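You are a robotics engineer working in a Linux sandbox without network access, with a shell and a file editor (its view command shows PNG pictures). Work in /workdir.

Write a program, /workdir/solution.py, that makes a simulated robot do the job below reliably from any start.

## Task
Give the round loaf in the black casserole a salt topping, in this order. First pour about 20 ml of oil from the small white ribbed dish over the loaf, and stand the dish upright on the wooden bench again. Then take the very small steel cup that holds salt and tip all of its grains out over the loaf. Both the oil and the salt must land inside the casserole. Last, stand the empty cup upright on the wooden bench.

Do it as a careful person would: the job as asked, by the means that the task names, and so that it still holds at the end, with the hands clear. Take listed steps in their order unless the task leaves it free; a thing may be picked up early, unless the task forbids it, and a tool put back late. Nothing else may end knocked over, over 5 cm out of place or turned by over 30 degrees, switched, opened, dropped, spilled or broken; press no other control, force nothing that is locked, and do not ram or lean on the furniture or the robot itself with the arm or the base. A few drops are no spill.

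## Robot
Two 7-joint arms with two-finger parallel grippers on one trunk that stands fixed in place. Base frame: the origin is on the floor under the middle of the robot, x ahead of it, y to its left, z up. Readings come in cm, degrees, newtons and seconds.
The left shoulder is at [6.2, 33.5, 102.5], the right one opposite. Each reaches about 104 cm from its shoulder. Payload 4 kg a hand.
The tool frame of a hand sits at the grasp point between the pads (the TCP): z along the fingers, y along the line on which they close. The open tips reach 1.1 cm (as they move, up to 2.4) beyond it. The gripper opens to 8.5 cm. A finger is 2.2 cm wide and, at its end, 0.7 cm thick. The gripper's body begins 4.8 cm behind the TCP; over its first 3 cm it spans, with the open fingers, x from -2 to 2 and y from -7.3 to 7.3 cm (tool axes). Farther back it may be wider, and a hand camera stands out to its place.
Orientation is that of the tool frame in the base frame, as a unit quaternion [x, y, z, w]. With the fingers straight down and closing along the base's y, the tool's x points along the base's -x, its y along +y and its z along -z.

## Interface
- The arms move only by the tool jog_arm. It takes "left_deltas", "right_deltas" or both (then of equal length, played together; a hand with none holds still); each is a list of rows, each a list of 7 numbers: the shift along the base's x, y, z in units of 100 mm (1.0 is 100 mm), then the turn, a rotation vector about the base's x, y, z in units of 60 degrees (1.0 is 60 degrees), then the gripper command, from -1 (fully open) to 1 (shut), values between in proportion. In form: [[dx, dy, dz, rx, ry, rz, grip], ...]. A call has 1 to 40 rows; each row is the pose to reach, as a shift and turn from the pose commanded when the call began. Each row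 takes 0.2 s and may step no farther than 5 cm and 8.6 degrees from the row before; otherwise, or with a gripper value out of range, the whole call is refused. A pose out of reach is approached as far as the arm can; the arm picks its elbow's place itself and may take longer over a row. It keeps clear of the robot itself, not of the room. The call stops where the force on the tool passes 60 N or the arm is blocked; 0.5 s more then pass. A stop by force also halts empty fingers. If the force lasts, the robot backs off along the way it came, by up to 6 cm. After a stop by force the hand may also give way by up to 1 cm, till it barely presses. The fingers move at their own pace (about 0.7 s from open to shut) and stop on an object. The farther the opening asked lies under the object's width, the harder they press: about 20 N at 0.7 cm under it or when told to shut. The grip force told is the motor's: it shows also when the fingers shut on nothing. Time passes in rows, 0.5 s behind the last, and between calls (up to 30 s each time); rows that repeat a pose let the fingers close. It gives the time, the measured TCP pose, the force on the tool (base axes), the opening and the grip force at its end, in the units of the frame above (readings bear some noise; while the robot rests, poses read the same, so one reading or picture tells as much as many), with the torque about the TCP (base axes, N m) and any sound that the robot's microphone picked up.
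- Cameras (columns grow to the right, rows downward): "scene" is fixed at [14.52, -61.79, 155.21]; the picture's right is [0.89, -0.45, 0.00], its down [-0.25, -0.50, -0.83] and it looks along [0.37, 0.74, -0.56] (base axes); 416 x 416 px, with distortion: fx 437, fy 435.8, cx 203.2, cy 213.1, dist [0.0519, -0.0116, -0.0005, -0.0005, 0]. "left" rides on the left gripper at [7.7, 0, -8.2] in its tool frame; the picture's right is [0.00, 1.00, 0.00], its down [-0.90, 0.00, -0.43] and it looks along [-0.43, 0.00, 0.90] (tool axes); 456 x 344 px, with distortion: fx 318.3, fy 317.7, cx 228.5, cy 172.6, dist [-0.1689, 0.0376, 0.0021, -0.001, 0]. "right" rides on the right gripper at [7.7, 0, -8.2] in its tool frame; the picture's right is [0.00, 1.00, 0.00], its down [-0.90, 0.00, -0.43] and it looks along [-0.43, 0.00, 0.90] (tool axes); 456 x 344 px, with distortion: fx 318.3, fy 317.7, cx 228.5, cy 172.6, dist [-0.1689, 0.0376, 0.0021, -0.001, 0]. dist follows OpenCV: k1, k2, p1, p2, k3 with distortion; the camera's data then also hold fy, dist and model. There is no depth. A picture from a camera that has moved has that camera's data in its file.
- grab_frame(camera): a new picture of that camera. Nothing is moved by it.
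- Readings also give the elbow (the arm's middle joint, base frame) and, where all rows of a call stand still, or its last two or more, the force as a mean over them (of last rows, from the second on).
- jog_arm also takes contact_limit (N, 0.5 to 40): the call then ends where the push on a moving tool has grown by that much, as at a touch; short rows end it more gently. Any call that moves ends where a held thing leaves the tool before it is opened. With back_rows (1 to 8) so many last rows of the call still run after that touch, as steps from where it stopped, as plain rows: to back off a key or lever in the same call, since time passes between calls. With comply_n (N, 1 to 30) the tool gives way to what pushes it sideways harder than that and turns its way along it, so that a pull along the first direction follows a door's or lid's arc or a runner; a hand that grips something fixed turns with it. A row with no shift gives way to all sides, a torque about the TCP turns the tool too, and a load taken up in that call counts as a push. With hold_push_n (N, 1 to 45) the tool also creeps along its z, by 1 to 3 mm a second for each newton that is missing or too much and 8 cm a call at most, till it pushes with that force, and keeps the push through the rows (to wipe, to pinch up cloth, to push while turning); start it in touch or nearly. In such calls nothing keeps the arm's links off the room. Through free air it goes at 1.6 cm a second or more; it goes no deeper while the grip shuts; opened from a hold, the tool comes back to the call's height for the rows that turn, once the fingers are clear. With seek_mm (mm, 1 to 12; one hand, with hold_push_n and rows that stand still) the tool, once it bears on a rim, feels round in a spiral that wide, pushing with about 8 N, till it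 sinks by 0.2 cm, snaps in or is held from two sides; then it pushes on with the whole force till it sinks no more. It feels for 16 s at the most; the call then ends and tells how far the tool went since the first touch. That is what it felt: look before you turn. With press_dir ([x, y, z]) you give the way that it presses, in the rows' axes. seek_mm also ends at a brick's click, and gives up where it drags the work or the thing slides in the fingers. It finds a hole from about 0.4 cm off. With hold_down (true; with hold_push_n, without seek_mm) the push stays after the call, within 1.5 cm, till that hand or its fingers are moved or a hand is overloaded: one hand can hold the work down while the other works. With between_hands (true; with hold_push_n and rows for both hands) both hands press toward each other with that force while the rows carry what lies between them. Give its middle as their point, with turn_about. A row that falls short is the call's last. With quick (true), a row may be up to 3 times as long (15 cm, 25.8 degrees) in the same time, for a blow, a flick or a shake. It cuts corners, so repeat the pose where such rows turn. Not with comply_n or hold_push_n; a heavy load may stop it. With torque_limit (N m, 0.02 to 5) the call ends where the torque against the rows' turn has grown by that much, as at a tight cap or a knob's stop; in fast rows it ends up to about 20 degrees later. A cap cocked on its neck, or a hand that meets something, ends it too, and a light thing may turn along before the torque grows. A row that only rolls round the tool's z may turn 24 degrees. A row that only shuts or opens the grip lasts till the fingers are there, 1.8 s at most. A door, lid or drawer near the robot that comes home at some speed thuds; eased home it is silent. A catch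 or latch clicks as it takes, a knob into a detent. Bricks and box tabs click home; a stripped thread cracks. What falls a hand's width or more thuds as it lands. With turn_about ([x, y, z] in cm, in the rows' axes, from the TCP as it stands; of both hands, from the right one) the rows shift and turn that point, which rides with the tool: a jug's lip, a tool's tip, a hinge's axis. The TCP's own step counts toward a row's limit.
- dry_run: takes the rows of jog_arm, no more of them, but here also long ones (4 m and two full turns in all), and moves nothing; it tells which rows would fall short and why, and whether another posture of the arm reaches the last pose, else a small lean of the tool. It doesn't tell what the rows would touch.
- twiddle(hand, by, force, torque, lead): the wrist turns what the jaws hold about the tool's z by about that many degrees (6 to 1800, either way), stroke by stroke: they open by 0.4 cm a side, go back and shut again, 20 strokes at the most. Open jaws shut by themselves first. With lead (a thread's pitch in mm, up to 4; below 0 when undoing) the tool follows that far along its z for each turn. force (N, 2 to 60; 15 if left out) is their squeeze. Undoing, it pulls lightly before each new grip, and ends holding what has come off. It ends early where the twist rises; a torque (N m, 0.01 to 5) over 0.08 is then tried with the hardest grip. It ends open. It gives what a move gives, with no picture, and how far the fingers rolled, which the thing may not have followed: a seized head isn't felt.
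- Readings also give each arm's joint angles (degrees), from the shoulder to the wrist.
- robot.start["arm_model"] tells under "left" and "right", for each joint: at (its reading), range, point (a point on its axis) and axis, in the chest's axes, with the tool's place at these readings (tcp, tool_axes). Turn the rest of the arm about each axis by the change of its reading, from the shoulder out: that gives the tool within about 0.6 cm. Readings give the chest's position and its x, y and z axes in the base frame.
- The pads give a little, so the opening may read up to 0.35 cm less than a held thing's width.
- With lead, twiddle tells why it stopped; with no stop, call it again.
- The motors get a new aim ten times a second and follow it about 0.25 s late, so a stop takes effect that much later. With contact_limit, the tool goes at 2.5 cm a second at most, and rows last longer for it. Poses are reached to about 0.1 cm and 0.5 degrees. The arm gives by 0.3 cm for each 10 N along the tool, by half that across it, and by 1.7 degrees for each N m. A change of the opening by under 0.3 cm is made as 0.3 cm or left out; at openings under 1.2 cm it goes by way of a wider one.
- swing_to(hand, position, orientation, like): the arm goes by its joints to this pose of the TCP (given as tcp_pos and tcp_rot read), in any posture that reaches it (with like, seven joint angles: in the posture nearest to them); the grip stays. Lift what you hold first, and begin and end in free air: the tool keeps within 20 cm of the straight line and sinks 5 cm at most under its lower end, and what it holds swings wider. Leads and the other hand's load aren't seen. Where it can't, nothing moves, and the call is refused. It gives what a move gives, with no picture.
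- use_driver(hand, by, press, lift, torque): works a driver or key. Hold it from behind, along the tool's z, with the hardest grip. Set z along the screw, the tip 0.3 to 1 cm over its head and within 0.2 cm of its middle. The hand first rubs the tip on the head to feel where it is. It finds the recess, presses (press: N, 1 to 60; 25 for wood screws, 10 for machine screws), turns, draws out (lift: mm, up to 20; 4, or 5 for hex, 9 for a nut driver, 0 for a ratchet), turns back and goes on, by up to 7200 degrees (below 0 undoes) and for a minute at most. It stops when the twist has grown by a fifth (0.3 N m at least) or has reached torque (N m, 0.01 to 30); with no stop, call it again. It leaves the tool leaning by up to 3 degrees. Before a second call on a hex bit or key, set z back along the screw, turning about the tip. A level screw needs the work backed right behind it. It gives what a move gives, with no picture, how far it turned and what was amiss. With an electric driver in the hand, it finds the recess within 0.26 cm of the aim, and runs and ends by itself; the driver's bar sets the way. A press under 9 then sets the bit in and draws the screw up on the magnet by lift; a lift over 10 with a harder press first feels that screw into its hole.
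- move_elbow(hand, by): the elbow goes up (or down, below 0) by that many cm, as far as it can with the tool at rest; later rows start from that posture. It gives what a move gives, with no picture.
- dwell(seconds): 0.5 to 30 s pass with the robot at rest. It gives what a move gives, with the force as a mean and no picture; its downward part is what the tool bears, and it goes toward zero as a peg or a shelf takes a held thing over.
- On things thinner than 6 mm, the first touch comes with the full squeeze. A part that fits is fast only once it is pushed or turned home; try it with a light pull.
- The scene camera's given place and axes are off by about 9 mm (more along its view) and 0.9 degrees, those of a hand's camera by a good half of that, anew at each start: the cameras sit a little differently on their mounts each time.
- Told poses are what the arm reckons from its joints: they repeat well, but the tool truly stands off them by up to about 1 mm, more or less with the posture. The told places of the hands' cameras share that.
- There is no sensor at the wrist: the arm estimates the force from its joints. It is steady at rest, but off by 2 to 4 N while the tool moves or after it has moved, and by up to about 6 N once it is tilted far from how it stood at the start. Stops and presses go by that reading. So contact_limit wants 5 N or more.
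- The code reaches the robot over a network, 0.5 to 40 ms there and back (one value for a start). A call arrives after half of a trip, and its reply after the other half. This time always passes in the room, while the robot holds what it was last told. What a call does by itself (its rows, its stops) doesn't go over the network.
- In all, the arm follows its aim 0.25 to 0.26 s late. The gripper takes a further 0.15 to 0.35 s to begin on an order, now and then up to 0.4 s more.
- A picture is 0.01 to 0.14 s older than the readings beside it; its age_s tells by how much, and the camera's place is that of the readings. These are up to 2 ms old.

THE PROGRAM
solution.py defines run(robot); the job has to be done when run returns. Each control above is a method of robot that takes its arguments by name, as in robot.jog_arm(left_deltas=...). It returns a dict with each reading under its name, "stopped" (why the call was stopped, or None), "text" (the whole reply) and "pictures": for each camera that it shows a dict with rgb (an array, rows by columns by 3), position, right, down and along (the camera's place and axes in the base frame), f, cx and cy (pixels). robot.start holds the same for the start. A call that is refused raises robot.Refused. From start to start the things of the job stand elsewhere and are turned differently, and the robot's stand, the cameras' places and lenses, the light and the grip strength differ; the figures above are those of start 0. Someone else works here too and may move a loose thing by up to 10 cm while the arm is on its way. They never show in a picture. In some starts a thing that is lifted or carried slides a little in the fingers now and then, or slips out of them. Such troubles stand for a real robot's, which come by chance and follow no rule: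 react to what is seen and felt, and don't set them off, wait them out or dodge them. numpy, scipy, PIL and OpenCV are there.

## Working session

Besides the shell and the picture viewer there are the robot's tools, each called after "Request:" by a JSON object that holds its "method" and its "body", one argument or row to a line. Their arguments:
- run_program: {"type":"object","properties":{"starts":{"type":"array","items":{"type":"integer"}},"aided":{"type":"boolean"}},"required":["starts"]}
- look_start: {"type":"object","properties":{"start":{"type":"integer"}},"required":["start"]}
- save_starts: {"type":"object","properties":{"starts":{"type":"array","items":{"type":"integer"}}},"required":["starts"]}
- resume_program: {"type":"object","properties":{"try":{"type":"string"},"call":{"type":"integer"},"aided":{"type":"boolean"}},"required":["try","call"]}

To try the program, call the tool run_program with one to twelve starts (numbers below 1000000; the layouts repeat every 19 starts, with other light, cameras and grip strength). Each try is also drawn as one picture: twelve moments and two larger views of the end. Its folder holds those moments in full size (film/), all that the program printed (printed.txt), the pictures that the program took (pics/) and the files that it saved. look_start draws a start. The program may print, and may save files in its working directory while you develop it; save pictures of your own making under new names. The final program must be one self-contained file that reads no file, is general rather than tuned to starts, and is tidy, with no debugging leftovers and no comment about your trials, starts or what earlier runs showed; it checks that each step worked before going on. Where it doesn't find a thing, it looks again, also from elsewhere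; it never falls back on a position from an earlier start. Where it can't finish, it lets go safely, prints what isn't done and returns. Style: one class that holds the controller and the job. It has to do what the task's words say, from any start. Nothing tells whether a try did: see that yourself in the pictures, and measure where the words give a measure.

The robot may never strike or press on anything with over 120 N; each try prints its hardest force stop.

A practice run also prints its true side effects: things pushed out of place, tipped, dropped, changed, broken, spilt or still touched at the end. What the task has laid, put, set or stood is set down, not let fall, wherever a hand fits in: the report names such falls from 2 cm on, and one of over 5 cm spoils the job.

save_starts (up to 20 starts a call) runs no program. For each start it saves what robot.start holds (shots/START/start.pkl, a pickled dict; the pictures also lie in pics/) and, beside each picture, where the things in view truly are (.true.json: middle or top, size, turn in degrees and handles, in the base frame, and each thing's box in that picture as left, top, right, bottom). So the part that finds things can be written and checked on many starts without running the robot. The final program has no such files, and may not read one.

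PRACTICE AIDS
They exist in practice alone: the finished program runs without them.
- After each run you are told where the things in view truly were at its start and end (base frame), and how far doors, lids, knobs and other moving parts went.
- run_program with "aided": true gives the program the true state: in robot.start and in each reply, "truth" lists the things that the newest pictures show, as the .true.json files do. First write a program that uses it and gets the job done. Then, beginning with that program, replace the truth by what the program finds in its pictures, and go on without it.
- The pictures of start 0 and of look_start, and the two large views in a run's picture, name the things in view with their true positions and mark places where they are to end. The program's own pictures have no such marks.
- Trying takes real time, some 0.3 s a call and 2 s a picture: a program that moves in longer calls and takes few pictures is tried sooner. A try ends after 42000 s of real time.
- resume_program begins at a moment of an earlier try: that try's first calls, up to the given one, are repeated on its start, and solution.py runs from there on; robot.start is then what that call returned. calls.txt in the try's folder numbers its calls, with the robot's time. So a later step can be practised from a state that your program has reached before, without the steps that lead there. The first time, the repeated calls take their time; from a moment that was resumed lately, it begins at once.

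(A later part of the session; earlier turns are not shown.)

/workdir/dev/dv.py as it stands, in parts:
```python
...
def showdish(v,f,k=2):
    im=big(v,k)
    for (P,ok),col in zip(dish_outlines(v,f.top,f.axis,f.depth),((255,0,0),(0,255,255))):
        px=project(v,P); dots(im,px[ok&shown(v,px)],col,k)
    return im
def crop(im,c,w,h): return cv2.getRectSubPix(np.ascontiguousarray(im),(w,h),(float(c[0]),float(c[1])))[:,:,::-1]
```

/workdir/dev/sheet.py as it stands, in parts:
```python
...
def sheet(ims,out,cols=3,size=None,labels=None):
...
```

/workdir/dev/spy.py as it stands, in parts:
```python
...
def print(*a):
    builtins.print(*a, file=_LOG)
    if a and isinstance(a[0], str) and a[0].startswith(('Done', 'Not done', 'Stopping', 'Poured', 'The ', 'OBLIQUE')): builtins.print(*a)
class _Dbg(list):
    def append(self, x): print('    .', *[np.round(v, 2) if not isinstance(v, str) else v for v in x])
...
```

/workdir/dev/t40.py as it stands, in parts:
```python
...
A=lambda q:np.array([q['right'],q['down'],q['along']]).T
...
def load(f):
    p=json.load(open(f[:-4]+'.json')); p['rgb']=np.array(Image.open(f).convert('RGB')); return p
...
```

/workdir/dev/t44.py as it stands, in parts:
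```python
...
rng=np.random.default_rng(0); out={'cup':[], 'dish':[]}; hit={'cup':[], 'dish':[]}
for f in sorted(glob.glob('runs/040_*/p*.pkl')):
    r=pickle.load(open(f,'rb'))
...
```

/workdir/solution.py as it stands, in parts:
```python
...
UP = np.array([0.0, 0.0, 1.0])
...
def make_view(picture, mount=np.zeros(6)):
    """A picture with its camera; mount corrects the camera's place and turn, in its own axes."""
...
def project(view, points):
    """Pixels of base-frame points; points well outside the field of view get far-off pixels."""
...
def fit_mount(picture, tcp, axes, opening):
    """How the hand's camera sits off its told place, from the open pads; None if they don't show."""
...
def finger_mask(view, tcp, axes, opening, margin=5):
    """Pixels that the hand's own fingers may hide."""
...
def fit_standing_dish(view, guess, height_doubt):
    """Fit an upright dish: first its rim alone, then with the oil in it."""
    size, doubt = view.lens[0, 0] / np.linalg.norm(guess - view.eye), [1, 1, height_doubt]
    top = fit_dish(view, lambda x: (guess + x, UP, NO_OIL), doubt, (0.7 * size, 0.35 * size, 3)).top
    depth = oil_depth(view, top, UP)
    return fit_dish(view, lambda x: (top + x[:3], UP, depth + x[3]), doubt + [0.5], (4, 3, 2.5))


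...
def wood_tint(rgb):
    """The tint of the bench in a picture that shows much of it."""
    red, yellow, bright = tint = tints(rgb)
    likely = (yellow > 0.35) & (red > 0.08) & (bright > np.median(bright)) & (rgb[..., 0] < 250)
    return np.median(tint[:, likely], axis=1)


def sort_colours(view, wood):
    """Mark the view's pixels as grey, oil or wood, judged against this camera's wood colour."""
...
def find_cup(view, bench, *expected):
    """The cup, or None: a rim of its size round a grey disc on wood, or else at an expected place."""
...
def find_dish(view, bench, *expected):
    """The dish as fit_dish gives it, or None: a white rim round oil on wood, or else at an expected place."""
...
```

Request:
{"method": "run_program", "body": {
  "starts": [157,158,159,160,161,162,163,164,165,166]
}}

```text
start 157: the program ran to its end; ended at 213 s after 115 calls; force stops 0; side effects: none; picture: runs/042_start157/film.png
truly, at the start (base frame, cm): oil dish middle [49.5, -24.8, 89.3], turned 97.0 degrees; casserole middle [62.0, 7.0, 92.6], turned 0.0 degrees; timber bench top [68.0, -55.0, 87.0], turned -90.0 degrees; steel measuring cup middle [58.1, 24.6, 88.5], turned 179.0 degrees; jar lid middle [55.4, 42.0, 102.7], turned -90.0 degrees; wide starter jar middle [55.4, 42.0, 95.2], turned -90.0 degrees; cream mug middle [66.0, 40.4, 102.5], turned 100.0 degrees
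truly, at the end (base frame, cm): oil dish middle [51.1, -24.8, 89.3], turned 91.0 degrees; casserole middle [62.0, 7.0, 92.6], turned 0.0 degrees; timber bench top [68.0, -55.0, 87.0], turned -90.0 degrees; steel measuring cup middle [58.0, 24.4, 88.5], turned 174.0 degrees; jar lid middle [55.4, 42.0, 102.7], turned -90.0 degrees; wide starter jar middle [55.4, 42.0, 95.2], turned -90.0 degrees; cream mug middle [66.0, 40.4, 102.5], turned 100.0 degrees; salt jar lid middle [61.7, -47.0, 94.7], turned -90.0 degrees; small sieve middle [55.7, -71.6, 106.5], turned -149.0 degrees; salt jar middle [61.7, -47.0, 91.1], turned -90.0 degrees; small ribbed bowl lid middle [68.6, 36.9, 96.9], turned -90.0 degrees
truly, parts that move: thermometer box flap turns from 0 (shut) to 170 (open) degrees: -0 at the start, -0 to -0 on the way, -0 at the end
Poured 19.7 ml of oil; the dish stands on the bench.
The salt is tipped out; the empty cup stands on the bench.
Done.

start 158: the program ran to its end; ended at 209 s after 114 calls; force stops 0; side effects: none; picture: runs/042_start158/film.png
truly, at the start (base frame, cm): oil dish middle [53.7, -16.2, 89.3], turned 116.0 degrees; casserole middle [52.0, 7.0, 92.6], turned 0.0 degrees; steel measuring cup middle [42.7, 31.0, 88.5], turned -137.0 degrees; jar lid middle [45.4, 42.0, 102.7], turned -90.0 degrees; cream mug middle [56.0, 40.4, 102.5], turned 100.0 degrees; sourdough loaf middle [51.9, 7.0, 91.0]; wide starter jar middle [45.4, 42.0, 95.2], turned -90.0 degrees; process poster board middle [74.7, 0.6, 123.0], turned -90.0 degrees; small ribbed bowl lid middle [58.6, 36.9, 96.9], turned -90.0 degrees; recipe sign middle [71.6, -32.7, 104.0], turned -90.0 degrees; small ribbed bowl middle [58.6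, 36.9, 92.2], turned -90.0 degrees
truly, at the end (base frame, cm): oil dish middle [53.8, -16.2, 89.3], turned 119.0 degrees; casserole middle [52.0, 7.0, 92.6], turned 0.0 degrees; timber bench top [58.0, -55.0, 87.0], turned -90.0 degrees; steel measuring cup middle [42.9, 30.4, 88.5], turned -133.0 degrees; jar lid middle [45.4, 42.0, 102.7], turned -90.0 degrees; cream mug middle [56.0, 40.4, 102.5], turned 100.0 degrees; wide starter jar middle [45.4, 42.0, 95.2], turned -90.0 degrees; salt jar lid middle [51.7, -47.0, 94.7], turned -90.0 degrees; small sieve middle [45.7, -71.6, 106.5], turned -149.0 degrees; small ribbed bowl lid middle [58.6, 36.9, 96.9], turned -90.0 degrees; salt jar middle [51.7, -47.0, 91.1], turned -90.0 degrees; small ribbed bowl middle [58.6, 36.9, 92.2], turned -90.0 degrees; red box lid middle [57.5, -71.9, 109.5], turned -95.0 degrees; recipe sign middle [71.6, -32.7, 104.0], turned -90.0 degrees; flour tub lid middle [52.6, -74.2, 104.7], turned -95.0 degrees; small bran box middle [57.5, -71.9, 107.4], turned -95.0 degrees
Poured 19.0 ml of oil; the dish stands on the bench.
The salt is tipped out; the empty cup stands on the bench.
Done.

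start 159: the program ran to its end; ended at 300 s after 167 calls; force stops 0; side effects: none; picture: runs/042_start159/film.png
truly, at the start (base frame, cm): oil dish middle [66.5, -24.2, 89.3], turned 135.0 degrees; casserole middle [62.0, 12.0, 92.6], turned 0.0 degrees; timber bench top [68.0, -50.0, 87.0], turned -90.0 degrees; steel measuring cup middle [55.7, 31.8, 88.5], turned 111.0 degrees; jar lid middle [55.4, 47.0, 102.7], turned -90.0 degrees; sourdough loaf middle [61.9, 12.0, 91.0]
truly, at the end (base frame, cm): oil dish middle [66.6, -23.9, 89.3], turned 139.0 degrees; casserole middle [62.0, 12.0, 92.6], turned 0.0 degrees; timber bench top [68.0, -50.0, 87.0], turned -90.0 degrees; steel measuring cup middle [55.0, 30.9, 88.5], turned 98.0 degrees; jar lid middle [55.4, 47.0, 102.7], turned -90.0 degrees; wide starter jar middle [55.4, 47.0, 95.2], turned -90.0 degrees; small sieve middle [55.7, -66.6, 106.5], turned -149.0 degrees; cream mug middle [66.0, 45.4, 102.5], turned 100.0 degrees; salt jar lid middle [61.7, -42.0, 94.7], turned -90.0 degrees; salt jar middle [61.7, -42.0, 91.1], turned -90.0 degrees; small ribbed bowl lid middle [68.6, 41.9, 96.9], turned -90.0 degrees; flour tub lid middle [62.6, -69.2, 104.7], turned -95.0 degrees; red box lid middle [67.5, -66.9, 109.5], turned -95.0 degrees
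Poured 19.5 ml of oil; the dish stands on the bench.
The salt is tipped out; the empty cup stands on the bench.
Done.

start 160: the program ran to its end; ended at 296 s after 167 calls; force stops 0; side effects: none; picture: runs/042_start160/film.png
truly, at the start (base frame, cm): oil dish middle [47.8, -18.9, 89.3], turned -61.0 degrees; casserole middle [57.0, 7.0, 92.6], turned 0.0 degrees; steel measuring cup middle [43.2, 30.5, 88.5], turned 85.0 degrees; jar lid middle [50.4, 42.0, 102.7], turned -90.0 degrees; cream mug middle [61.0, 40.4, 102.5], turned 100.0 degrees; sourdough loaf middle [56.9, 7.0, 91.0]; wide starter jar middle [50.4, 42.0, 95.2], turned -90.0 degrees; small ribbed bowl lid middle [63.6, 36.9, 96.9], turned -90.0 degrees; process poster board middle [79.7, 0.6, 123.0], turned -90.0 degrees
truly, at the end (base frame, cm): oil dish middle [47.7, -19.0, 89.3], turned -61.0 degrees; casserole middle [57.0, 7.0, 92.6], turned 0.0 degrees; steel measuring cup middle [44.9, 29.2, 88.5], turned 74.0 degrees; jar lid middle [50.4, 42.0, 102.7], turned -90.0 degrees; wide starter jar middle [50.4, 42.0, 95.2], turned -90.0 degrees; cream mug middle [61.0, 40.4, 102.5], turned 100.0 degrees; salt jar lid middle [56.7, -47.0, 94.7], turned -90.0 degrees; small ribbed bowl lid middle [63.6, 36.9, 96.9], turned -90.0 degrees; salt jar middle [56.7, -47.0, 91.1], turned -90.0 degrees; small ribbed bowl middle [63.6, 36.9, 92.2], turned -90.0 degrees
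Poured 19.4 ml of oil; the dish stands on the bench.
The salt is tipped out; the empty cup stands on the bench.
Done.

start 161: the program ran to its end; ended at 300 s after 165 calls; force stops 0; side effects: none; picture: runs/042_start161/film.png
truly, at the start (base frame, cm): oil dish middle [46.9, -30.5, 89.3], turned -110.0 degrees; casserole middle [57.0, 7.0, 92.6], turned 0.0 degrees; timber bench top [63.0, -55.0, 87.0], turned -90.0 degrees; steel measuring cup middle [46.4, 26.0, 88.5], turned -11.0 degrees; jar lid middle [50.4, 42.0, 102.7], turned -90.0 degrees; cream mug middle [61.0, 40.4, 102.5], turned 100.0 degrees; wide starter jar middle [50.4, 42.0, 95.2], turned -90.0 degrees; sourdough loaf middle [56.9, 7.0, 91.0]; small ribbed bowl lid middle [63.6, 36.9, 96.9], turned -90.0 degrees
truly, at the end (base frame, cm): oil dish middle [47.0, -30.5, 89.3], turned -113.0 degrees; casserole middle [57.0, 7.0, 92.6], turned 0.0 degrees; timber bench top [63.0, -55.0, 87.0], turned -90.0 degrees; steel measuring cup middle [46.2, 25.6, 88.5], turned -15.0 degrees; jar lid middle [50.4, 42.0, 102.7], turned -90.0 degrees; wide starter jar middle [50.4, 42.0, 95.2], turned -90.0 degrees; salt jar lid middle [56.7, -47.0, 94.7], turned -90.0 degrees; small sieve middle [50.7, -71.6, 106.5], turned -149.0 degrees; small ribbed bowl lid middle [63.6, 36.9, 96.9], turned -90.0 degrees; salt jar middle [56.7, -47.0, 91.1], turned -90.0 degrees; red box lid middle [62.5, -71.9, 109.5], turned -95.0 degrees; small ribbed bowl middle [63.6, 36.9, 92.2], turned -90.0 degrees; flour tub lid middle [57.6, -74.2, 104.7], turned -95.0 degrees
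Poured 19.9 ml of oil; the dish stands on the bench.
The salt is tipped out; the empty cup stands on the bench.
Done.

start 162: the program ran to its end; ended at 206 s after 115 calls; force stops 0; side effects: none; picture: runs/042_start162/film.png
truly, at the start (base frame, cm): oil dish middle [42.7, -10.2, 89.3], turned 78.0 degrees; casserole middle [52.0, 12.0, 92.6], turned 0.0 degrees; steel measuring cup middle [38.6, 30.7, 88.5], turned -95.0 degrees; jar lid middle [45.4, 47.0, 102.7], turned -90.0 degrees; sourdough loaf middle [51.9, 12.0, 91.0]; process poster board middle [74.7, 5.6, 123.0], turned -90.0 degrees; cream mug middle [56.0, 45.4, 102.5], turned 100.0 degrees; wide starter jar middle [45.4, 47.0, 95.2], turned -90.0 degrees; small ribbed bowl lid middle [58.6, 41.9, 96.9], turned -90.0 degrees; recipe sign middle [71.6, -27.7, 104.0], turned -90.0 degrees
truly, at the end (base frame, cm): oil dish middle [42.7, -10.3, 89.3], turned 79.0 degrees; casserole middle [52.0, 12.0, 92.6], turned 0.0 degrees; timber bench top [58.0, -50.0, 87.0], turned -90.0 degrees; steel measuring cup middle [40.4, 30.6, 88.5], turned -97.0 degrees; jar lid middle [45.4, 47.0, 102.7], turned -90.0 degrees; cream mug middle [56.0, 45.4, 102.5], turned 100.0 degrees; small sieve middle [45.7, -66.6, 106.5], turned -149.0 degrees; wide starter jar middle [45.4, 47.0, 95.2], turned -90.0 degrees; salt jar lid middle [51.7, -42.0, 94.7], turned -90.0 degrees; small ribbed bowl lid middle [58.6, 41.9, 96.9], turned -90.0 degrees; salt jar middle [51.7, -42.0, 91.1], turned -90.0 degrees; flour tub lid middle [52.6, -69.2, 104.7], turned -95.0 degrees; small ribbed bowl middle [58.6, 41.9, 92.2], turned -90.0 degrees; recipe sign middle [71.6, -27.7, 104.0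], turned -90.0 degrees; flour tub middle [52.6, -69.2, 95.9], turned -95.0 degrees
Poured 20.1 ml of oil; the dish stands on the bench.
The salt is tipped out; the empty cup stands on the bench.
Done.

start 163: the program ran to its end; ended at 212 s after 114 calls; force stops 0; side effects: none; picture: runs/042_start163/film.png
truly, at the start (base frame, cm): oil dish middle [60.6, -25.1, 89.3], turned -148.0 degrees; casserole middle [57.0, 7.0, 92.6], turned 0.0 degrees; timber bench top [63.0, -55.0, 87.0], turned -90.0 degrees; steel measuring cup middle [50.4, 26.2, 88.5], turned 39.0 degrees; jar lid middle [50.4, 42.0, 102.7], turned -90.0 degrees; sourdough loaf middle [56.9, 7.0, 91.0]; cream mug middle [61.0, 40.4, 102.5], turned 100.0 degrees; wide starter jar middle [50.4, 42.0, 95.2], turned -90.0 degrees; small ribbed bowl lid middle [63.6, 36.9, 96.9], turned -90.0 degrees
truly, at the end (base frame, cm): oil dish middle [60.5, -25.1, 89.3], turned -147.0 degrees; casserole middle [57.0, 7.0, 92.6], turned 0.0 degrees; timber bench top [63.0, -55.0, 87.0], turned -90.0 degrees; steel measuring cup middle [50.3, 25.9, 88.5], turned 40.0 degrees; jar lid middle [50.4, 42.0, 102.7], turned -90.0 degrees; wide starter jar middle [50.4, 42.0, 95.2], turned -90.0 degrees; cream mug middle [61.0, 40.4, 102.5], turned 100.0 degrees; salt jar lid middle [56.7, -47.0, 94.7], turned -90.0 degrees; small sieve middle [50.7, -71.6, 106.5], turned -149.0 degrees; small ribbed bowl lid middle [63.6, 36.9, 96.9], turned -90.0 degrees; salt jar middle [56.7, -47.0, 91.1], turned -90.0 degrees; small ribbed bowl middle [63.6, 36.9, 92.2], turned -90.0 degrees; flour tub lid middle [57.6, -74.2, 104.7], turned -95.0 degrees
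Poured 20.1 ml of oil; the dish stands on the bench.
The salt is tipped out; the empty cup stands on the bench.
Done.

start 164: the program ran to its end; ended at 348 s after 200 calls; force stops 0; side effects: none; picture: runs/042_start164/film.png
truly, at the start (base frame, cm): oil dish middle [57.7, -32.5, 89.3], turned -161.0 degrees; casserole middle [52.0, 7.0, 92.6], turned 0.0 degrees; timber bench top [58.0, -55.0, 87.0], turned -90.0 degrees; steel measuring cup middle [44.0, 30.1, 88.5], turned 78.0 degrees; jar lid middle [45.4, 42.0, 102.7], turned -90.0 degrees; cream mug middle [56.0, 40.4, 102.5], turned 100.0 degrees; wide starter jar middle [45.4, 42.0, 95.2], turned -90.0 degrees; sourdough loaf middle [51.9, 7.0, 91.0]; small ribbed bowl lid middle [58.6, 36.9, 96.9], turned -90.0 degrees; process poster board middle [74.7, 0.6, 123.0], turned -90.0 degrees; recipe sign middle [71.6, -32.7, 104.0], turned -90.0 degrees; small ribbed bowl middle [58.6, 36.9, 92.2], turned -90.0 degrees
truly, at the end (base frame, cm): oil dish middle [57.7, -32.5, 89.3], turned -161.0 degrees; casserole middle [52.0, 7.0, 92.6], turned 0.0 degrees; timber bench top [58.0, -55.0, 87.0], turned -90.0 degrees; steel measuring cup middle [43.6, 29.5, 88.5], turned 60.0 degrees; jar lid middle [45.4, 42.0, 102.7], turned -90.0 degrees; cream mug middle [56.0, 40.4, 102.5], turned 100.0 degrees; wide starter jar middle [45.4, 42.0, 95.2], turned -90.0 degrees; salt jar lid middle [51.7, -47.0, 94.7], turned -90.0 degrees; small sieve middle [45.7, -71.6, 106.5], turned -149.0 degrees; small ribbed bowl lid middle [58.6, 36.9, 96.9], turned -90.0 degrees; salt jar middle [51.7, -47.0, 91.1], turned -90.0 degrees; red box lid middle [57.5, -71.9, 109.5], turned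 -95.0 degrees; small ribbed bowl middle [58.6, 36.9, 92.2], turned -90.0 degrees; recipe sign middle [71.6, -32.7, 104.0], turned -90.0 degrees; flour tub lid middle [52.6, -74.2, 104.7], turned -95.0 degrees; small bran box middle [57.5, -71.9, 107.4], turned -95.0 degrees
Poured 19.9 ml of oil; the dish stands on the bench.
The salt is tipped out; the empty cup stands on the bench.
Done.

start 165: the program ran to its end; ended at 294 s after 165 calls; force stops 0; side effects: none; picture: runs/042_start165/film.png
truly, at the start (base frame, cm): oil dish middle [60.3, -7.9, 89.3], turned -53.0 degrees; casserole middle [57.0, 12.0, 92.6], turned 0.0 degrees; timber bench top [63.0, -50.0, 87.0], turned -90.0 degrees; steel measuring cup middle [49.6, 32.5, 88.5], turned 57.0 degrees; jar lid middle [50.4, 47.0, 102.7], turned -90.0 degrees; sourdough loaf middle [56.9, 12.0, 91.0]; wide starter jar middle [50.4, 47.0, 95.2], turned -90.0 degrees; cream mug middle [61.0, 45.4, 102.5], turned 100.0 degrees; process poster board middle [79.7, 5.6, 123.0], turned -90.0 degrees
truly, at the end (base frame, cm): oil dish middle [60.2, -7.8, 89.3], turned -52.0 degrees; casserole middle [57.0, 12.0, 92.6], turned 0.0 degrees; timber bench top [63.0, -50.0, 87.0], turned -90.0 degrees; steel measuring cup middle [49.0, 31.8, 88.5], turned 56.0 degrees; jar lid middle [50.4, 47.0, 102.7], turned -90.0 degrees; wide starter jar middle [50.4, 47.0, 95.2], turned -90.0 degrees; small sieve middle [50.7, -66.6, 106.5], turned -149.0 degrees; cream mug middle [61.0, 45.4, 102.5], turned 100.0 degrees; salt jar lid middle [56.7, -42.0, 94.7], turned -90.0 degrees; small ribbed bowl lid middle [63.6, 41.9, 96.9], turned -90.0 degrees; salt jar middle [56.7, -42.0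, 91.1], turned -90.0 degrees; red box lid middle [62.5, -66.9, 109.5], turned -95.0 degrees; flour tub lid middle [57.6, -69.2, 104.7], turned -95.0 degrees; small bran box middle [62.5, -66.9, 107.4], turned -95.0 degrees; small ribbed bowl middle [63.6, 41.9, 92.2], turned -90.0 degrees
truly, parts that move: thermometer box flap turns from 0 (shut) to 170 (open) degrees: -0 at the start, -0 to -0 on the way, -0 at the end
Poured 20.1 ml of oil; the dish stands on the bench.
The salt is tipped out; the empty cup stands on the bench.
Done.

start 166: the program ran to its end; ended at 388 s after 230 calls; force stops 0; side effects: none; picture: runs/042_start166/film.png
truly, at the start (base frame, cm): oil dish middle [60.6, -29.9, 89.3], turned 116.0 degrees; casserole middle [62.0, 2.0, 92.6], turned 0.0 degrees; timber bench top [68.0, -60.0, 87.0], turned -90.0 degrees; steel measuring cup middle [61.4, 19.3, 88.5], turned 22.0 degrees; jar lid middle [55.4, 37.0, 102.7], turned -90.0 degrees; wide starter jar middle [55.4, 37.0, 95.2], turned -90.0 degrees; cream mug middle [66.0, 35.4, 102.5], turned 100.0 degrees
truly, at the end (base frame, cm): oil dish middle [60.8, -30.0, 89.3], turned 119.0 degrees; casserole middle [62.0, 2.0, 92.6], turned 0.0 degrees; timber bench top [68.0, -60.0, 87.0], turned -90.0 degrees; steel measuring cup middle [66.0, 17.0, 88.5], turned 17.0 degrees; cream mug middle [66.0, 35.4, 102.5], turned 100.0 degrees; jar lid middle [55.4, 37.0, 102.7], turned -90.0 degrees; small ribbed bowl lid middle [68.6, 31.9, 96.9], turned -90.0 degrees; wide starter jar middle [55.4, 37.0, 95.2], turned -90.0 degrees; small ribbed bowl middle [68.6, 31.9, 92.2], turned -90.0 degrees; large flour tub middle [94.0, 37.1, 97.7], turned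 -96.0 degrees; sourdough loaf middle [61.9, 2.0, 91.0]; salt jar lid middle [61.7, -52.0, 94.7], turned -90.0 degrees; process poster board middle [84.7, -4.4, 123.0], turned -90.0 degrees; small sieve middle [55.7, -76.6, 106.5], turned -149.0 degrees; salt jar middle [61.7, -52.0, 91.1], turned -90.0 degrees
truly, parts that move: thermometer box flap turns from 0 (shut) to 170 (open) degrees: -0 at the start, -0 to -0 on the way, -0 at the end
Poured 19.7 ml of oil; the dish stands on the bench.
Stopping: there is no room to take the salt cup
Not done: tip out the salt; stand the cup on the bench
```

```bash
cd /workdir; cp solution.py dev/old/final_b.py; cmp solution.py runs/042_start166/solution.py && echo same; cat > dev/t45.py <<'EOF'
exec(open('dev/t40.py').read().split('data=[]')[0])
def views(d,h):
    p0=load(d+f'/pics/000_{h}.png'); T=A(p0)@M.T; mount=fit_mount(p0,p0['position']-T@off,T,8.51); wood=wood_tint(p0['rgb'])
    for f in sorted(glob.glob(d+f'/pics/*_{h}.png'))[1:]:
        p=load(f); T=A(p)@M.T; v=make_view(p,mount); v.hidden=finger_mask(v,p['position']-T@off,T,2.4 if h=='left' else 3.4); sort_colours(v,wood)
        v.n=f[-12-(h=='right'):-9-(h=='right')]; v.down=p['along'][2]<-0.9995 and abs(p['right'][0])<0.02 and p['position'][2]>108; yield v
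ims=[];labs=[];ends=[];el=[]
for d in sorted(glob.glob('runs/042_*')):
    o=[find_dish(v,87.0) for v in views(d,'right') if v.down]; o=[round(x.volume,1) for x in o if x]; seq=[]
    L=list(views(d,'left'))
    for v in L:
        if not v.down: continue
        DEBUG.clear(); c=find_cup(v,87.0)
        if not c: continue
        seq.append(f"{v.n}:{'E' if c.empty else 'x'}")
        if v.eye[2]<119 or v is L[-1]:
            n=int(2000/(v.eye[2]-90)); ims.append(np.clip(crop(v.rgb,project(v,c.top-1.5*UP),n,n)*1.5,0,255).astype(np.uint8)); labs.append(d[-3:]+' '+v.n+(' LAST' if v is L[-1] else ''))
    print(d[-3:],'oil from above',o,round(o[0]-o[-1],1),seq)
    ends.append([v for v in L if v.down and v.eye[2]>119][-1].rgb[:,:,::-1]); el.append(d[-3:])
    if d[-3:] in('164','166'): sheet([v.rgb[:,:,::-1] for v in L],f'dev/s{d[-3:]}.png',7,(228,172),[v.n for v in L])
sheet(ims,'dev/v.png',6,(250,250),labs); sheet(ends,'dev/v2.png',4,(400,302),el)
EOF
timeout 200 python3 dev/t45.py | tail -10
```

```text
same
157 oil from above [62.4] 0.0 ['081:x', '135:E', '138:E']
158 oil from above [67.8] 0.0 ['081:x', '135:E', '138:E']
159 oil from above [69.5, 54.6] 14.9 ['082:x', '135:x', '139:x', '142:x', '192:E', '195:E']
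160 oil from above [48.6] 0.0 ['081:x', '136:E', '139:x', '143:x', '193:E', '196:E']
161 oil from above [60.7] 0.0 ['081:x', '135:x', '138:x', '142:x', '192:E', '195:E']
162 oil from above [56.9] 0.0 ['080:x', '135:E', '138:E']
163 oil from above [46.1, 61.1] -15.0 ['081:x', '135:E', '138:E']
164 oil from above [52.6] 0.0 ['081:x', '134:x', '138:x', '141:x', '173:x', '176:x', '179:x', '229:E', '232:E']
165 oil from above [63.7, 72.4] -8.7 ['081:x', '134:x', '137:x', '141:x', '191:E', '194:E']
166 oil from above [56.9, 56.6, 58.4] -1.5 ['184:x', '233:E', '237:x', '240:E', '251:E', '255:E', '257:E', '263:x', '265:x', '267:E']
```

View /workdir/dev/v.png

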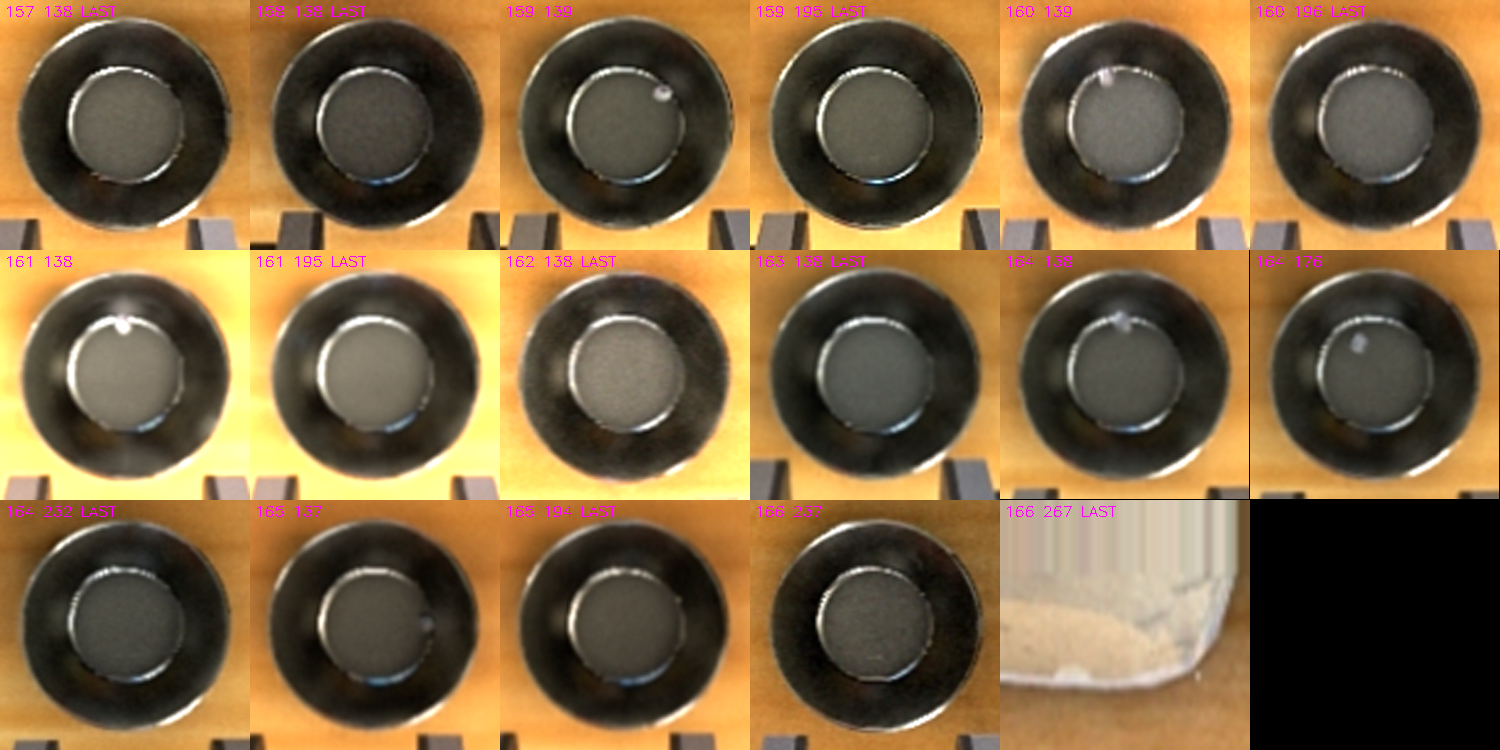

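View /workdir/dev/v2.png

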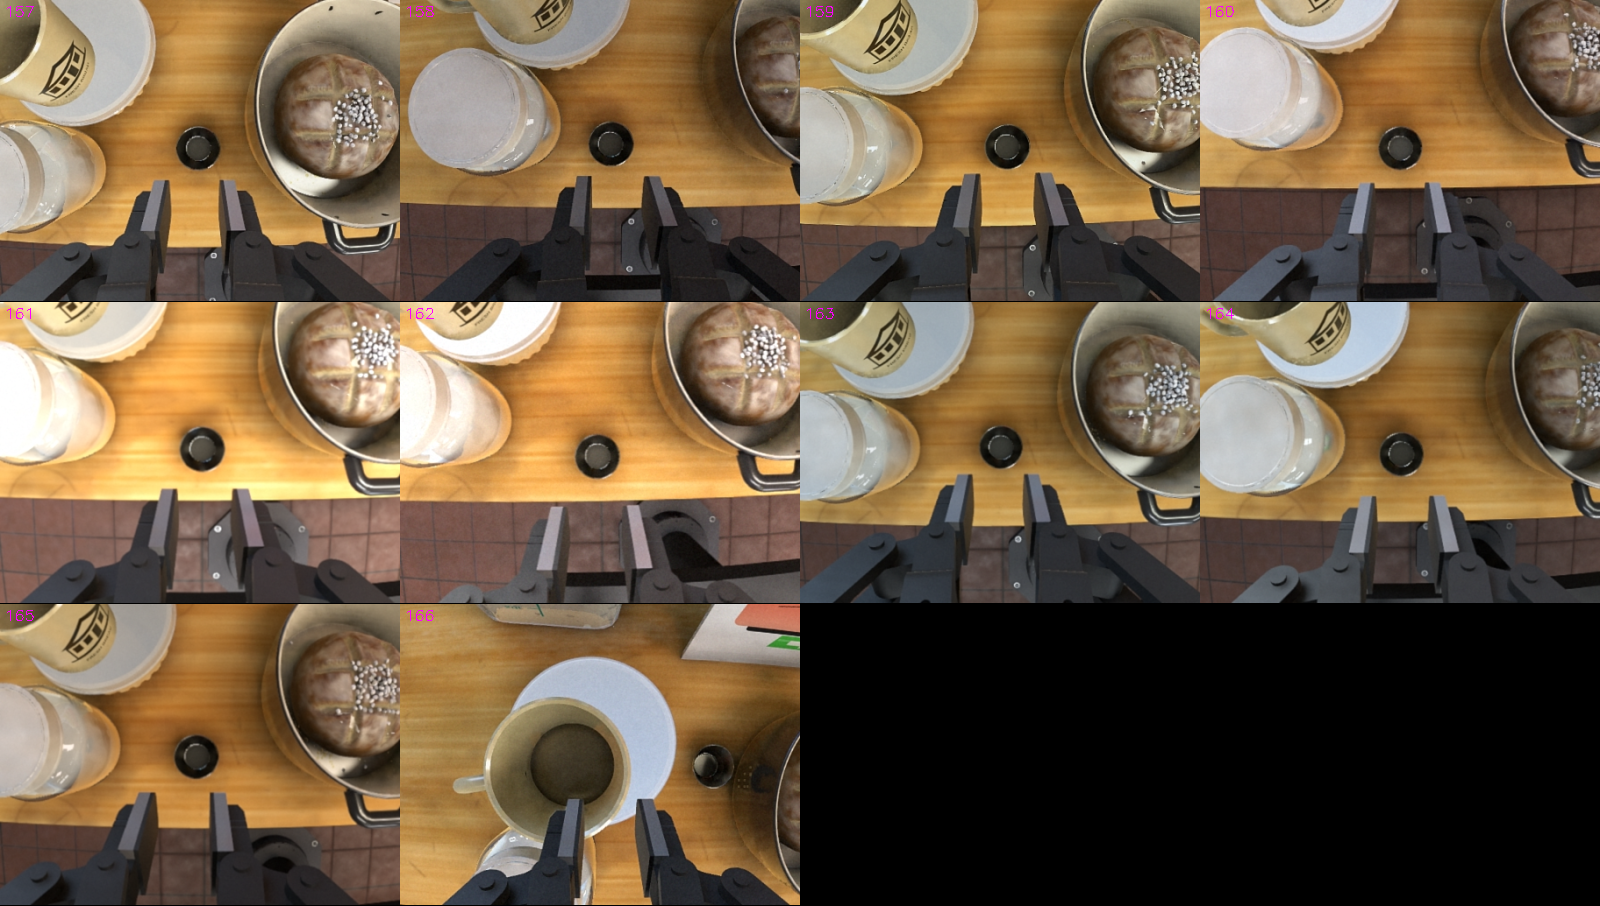

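View /workdir/dev/s166.png

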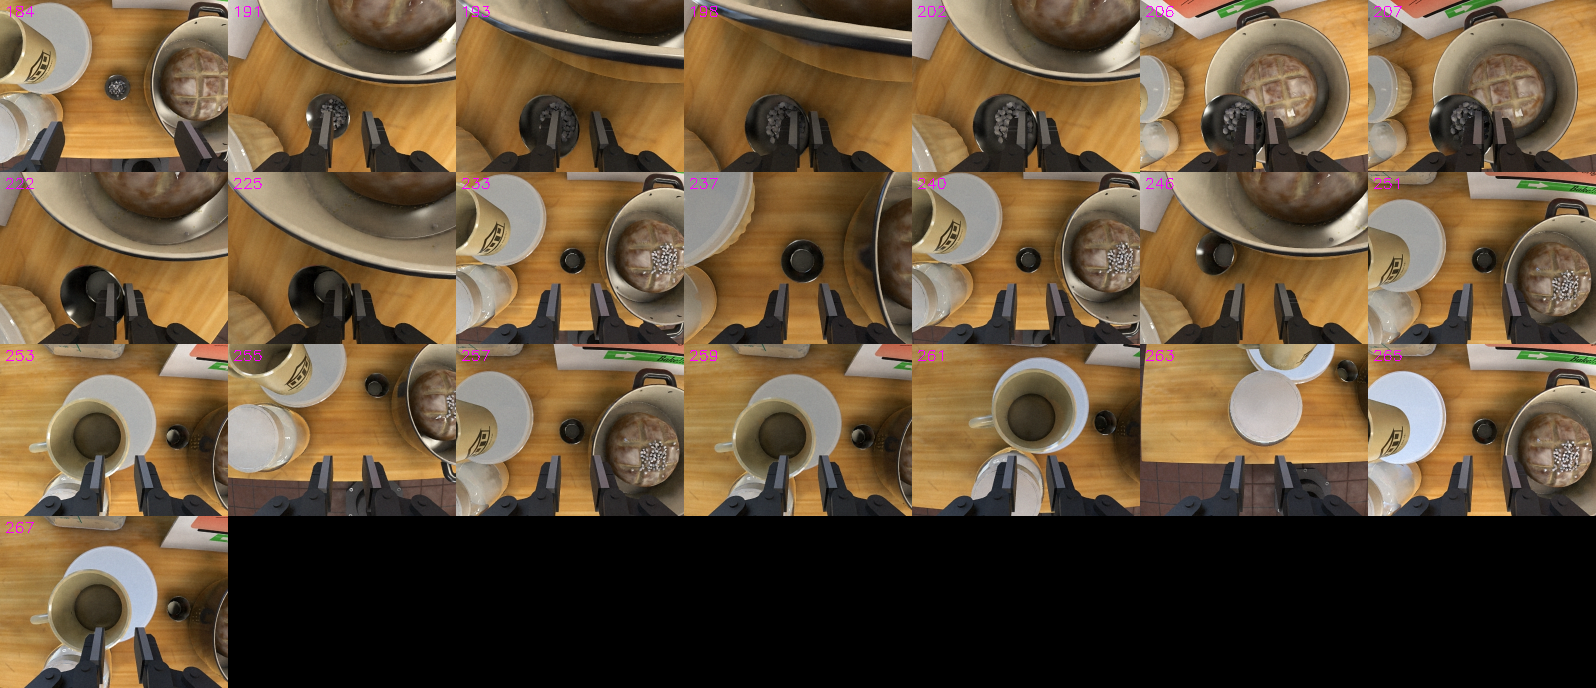

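View /workdir/dev/s164.png

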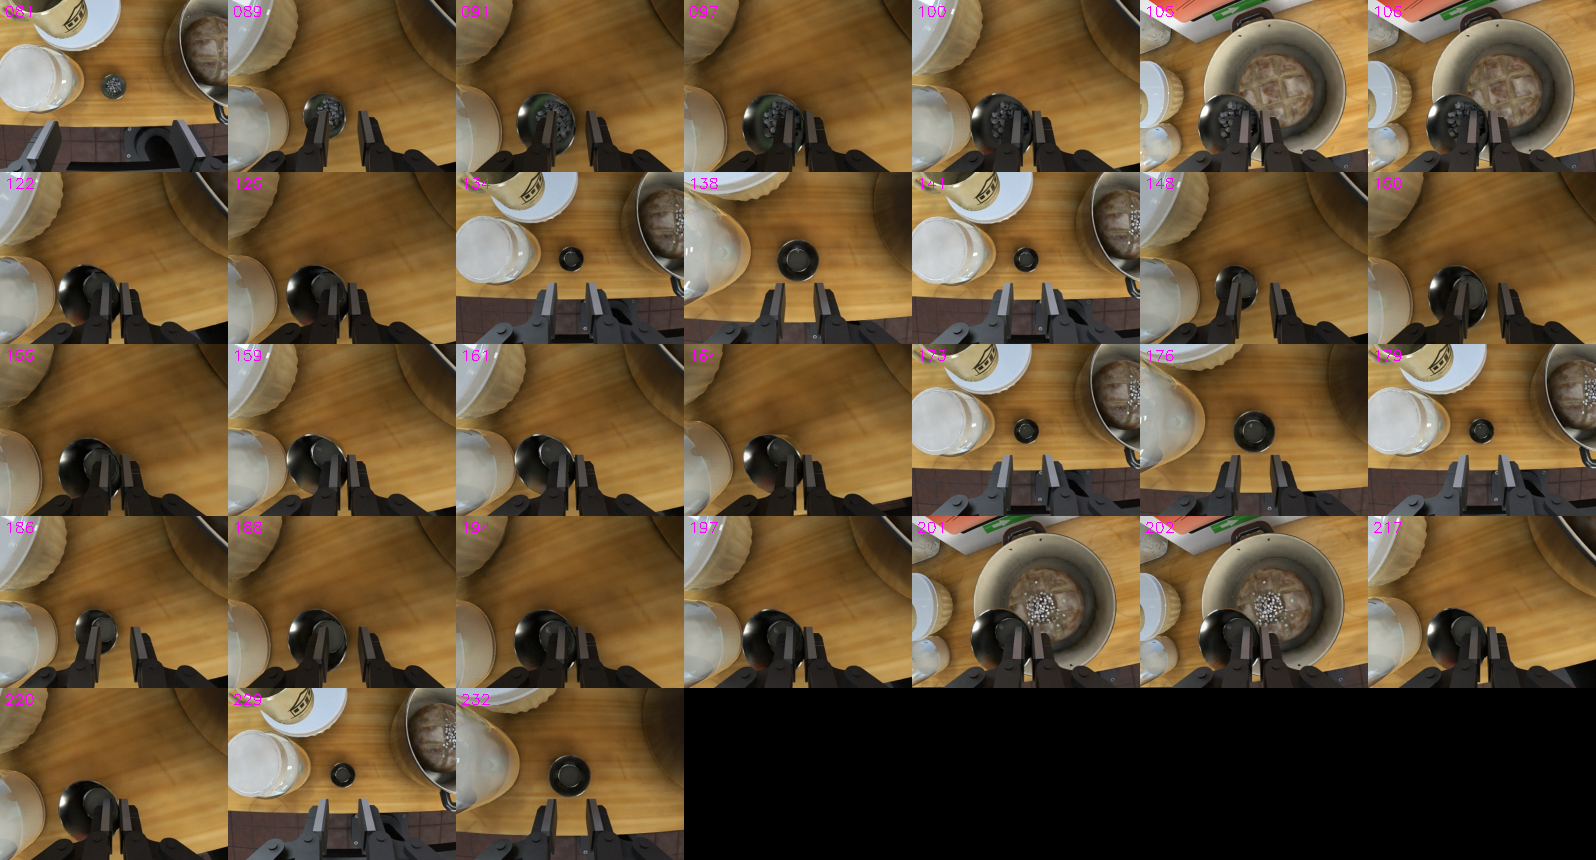

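```bash
cd /workdir; cat > dev/t46.py <<'EOF'
exec(open('dev/t45.py').read().split('ims=[];labs=[];ends')[0])
for d in sorted(glob.glob('runs/042_*')):
    V=list(views(d,'right')); low=[v for v in V if v.eye[2]<104.5]; z=min(v.eye[2] for v in low); o=[]
    for v in low:
        if v.eye[2]>z+0.55: continue
        f=find_dish(v,87.0)
        if f: g=fit_standing_dish(v,np.r_[f.top[:2],91.6],0.001); o.append((v.n,round(g.volume,1)))
    print(d[-3:],o,round(o[0][1]-o[-1][1],1))
    if d.endswith('166'): sheet([v.rgb[:,:,::-1] for v in V],'dev/v.png',7,(228,172),[v.n for v in V])
EOF
timeout 200 python3 dev/t46.py | tail -10; cmp solution.py runs/042_start157/solution.py && echo unchanged; grep -c -E "DEBUG|open\(|truth" solution.py
```

```text
157 [('024', 74.3), ('071', 60.5)] 13.8
158 [('024', 79.3), ('071', 64.7)] 14.6
159 [('026', 76.9), ('072', 68.7)] 8.2
160 [('024', 59.0), ('071', 52.1)] 6.9
161 [('024', 69.2), ('071', 52.5)] 16.7
162 [('024', 72.2), ('070', 56.3)] 15.9
163 [('024', 61.6), ('071', 46.6)] 15.0
164 [('024', 65.5), ('071', 45.9)] 19.6
165 [('024', 71.5), ('070', 54.7)] 16.8
166 [('024', 68.9), ('056', 75.4), ('079', 69.4), ('111', 73.1), ('133', 72.3), ('175', 53.3)] 15.6
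unchanged
0
```

View /workdir/dev/v.png

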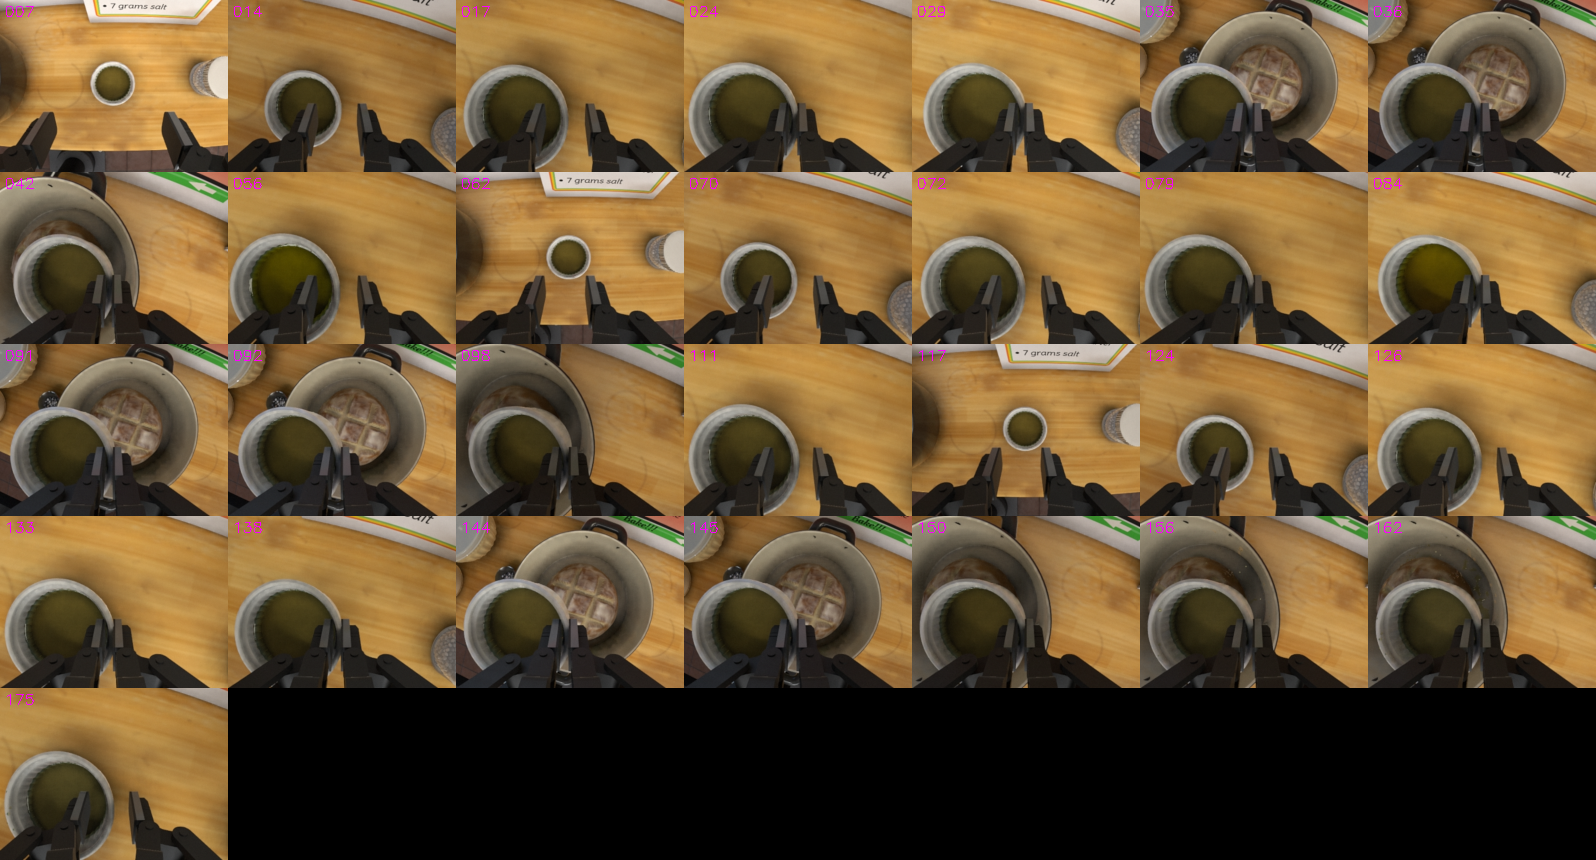

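```bash
cd /workdir; cat > dev/t46.py <<'EOF'
exec(open('dev/t45.py').read().split('ims=[];labs=[];ends')[0].replace('v.n=f[',"v.pose=(p['position']-T@off,T); v.n=f["))
ims=[];labs=[]
for d in sorted(glob.glob('runs/040_*'))[:4]+sorted(glob.glob('runs/042_*')):
    V=list(views(d,'right')); low=[v for v in V if v.eye[2]<104.5]; z=min(v.eye[2] for v in low); o=[]
    low=[v for v in low if v.eye[2]<=z+0.55]; top=find_dish(V[2],87.0).top
    for i,v in enumerate(low):
        v.hidden=finger_mask(v,*v.pose,3.4 if i%2 else 0.8)
        g=fit_standing_dish(v,np.r_[find_dish(v,87.0).top[:2],top[2]],0.001); o.append((v.n,round(g.volume,1),round(float(g.oil_support),2)))
        if d[-3:] in('157','159','160'): g.axis=UP; ims.append(showdish(v,g)[:,:,::-1]); labs.append(d[-3:]+' '+v.n+f' {g.volume:.1f}')
    print(d[-3:],o,round(o[0][1]-o[-1][1],1),open(d+'/printed.txt').read().split()[1])
sheet(ims[::2]+ims[1::2],'dev/v.png',3,(570,430),labs[::2]+labs[1::2])
EOF
timeout 200 python3 dev/t46.py | tail -14
```

```text
134 [('024', 77.5, 0.82), ('071', 57.7, 0.85)] 19.8 20.1
135 [('024', 61.0, 0.8), ('085', 40.3, 0.84)] 20.7 21.0
136 [('024', 74.1, 0.59), ('078', 50.2, 0.68)] 23.9 20.7
137 [('024', 64.3, 0.98), ('071', 45.6, 0.96)] 18.7 18.9
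157 [('024', 77.9, 0.77), ('071', 56.1, 0.64)] 21.8 19.7
158 [('024', 74.0, 0.81), ('071', 55.4, 0.88)] 18.6 19.0
159 [('026', 78.4, 1.0), ('072', 60.7, 0.98)] 17.7 19.5
160 [('024', 57.3, 0.72), ('071', 38.0, 0.85)] 19.3 19.4
161 [('024', 73.0, 0.64), ('071', 53.3, 0.59)] 19.7 19.9
162 [('024', 74.9, 0.73), ('070', 56.2, 0.84)] 18.7 20.1
163 [('024', 62.1, 0.76), ('071', 40.8, 0.78)] 21.3 20.1
164 [('024', 67.7, 1.0), ('071', 48.7, 0.98)] 19.0 19.9
165 [('024', 72.2, 0.77), ('070', 52.6, 0.9)] 19.6 20.1
166 [('024', 73.1, 0.75), ('056', 76.3, 0.77), ('079', 73.7, 0.77), ('111', 73.2, 0.79), ('133', 73.4, 0.75), ('175', 53.4, 0.84)] 19.7 19.7
```

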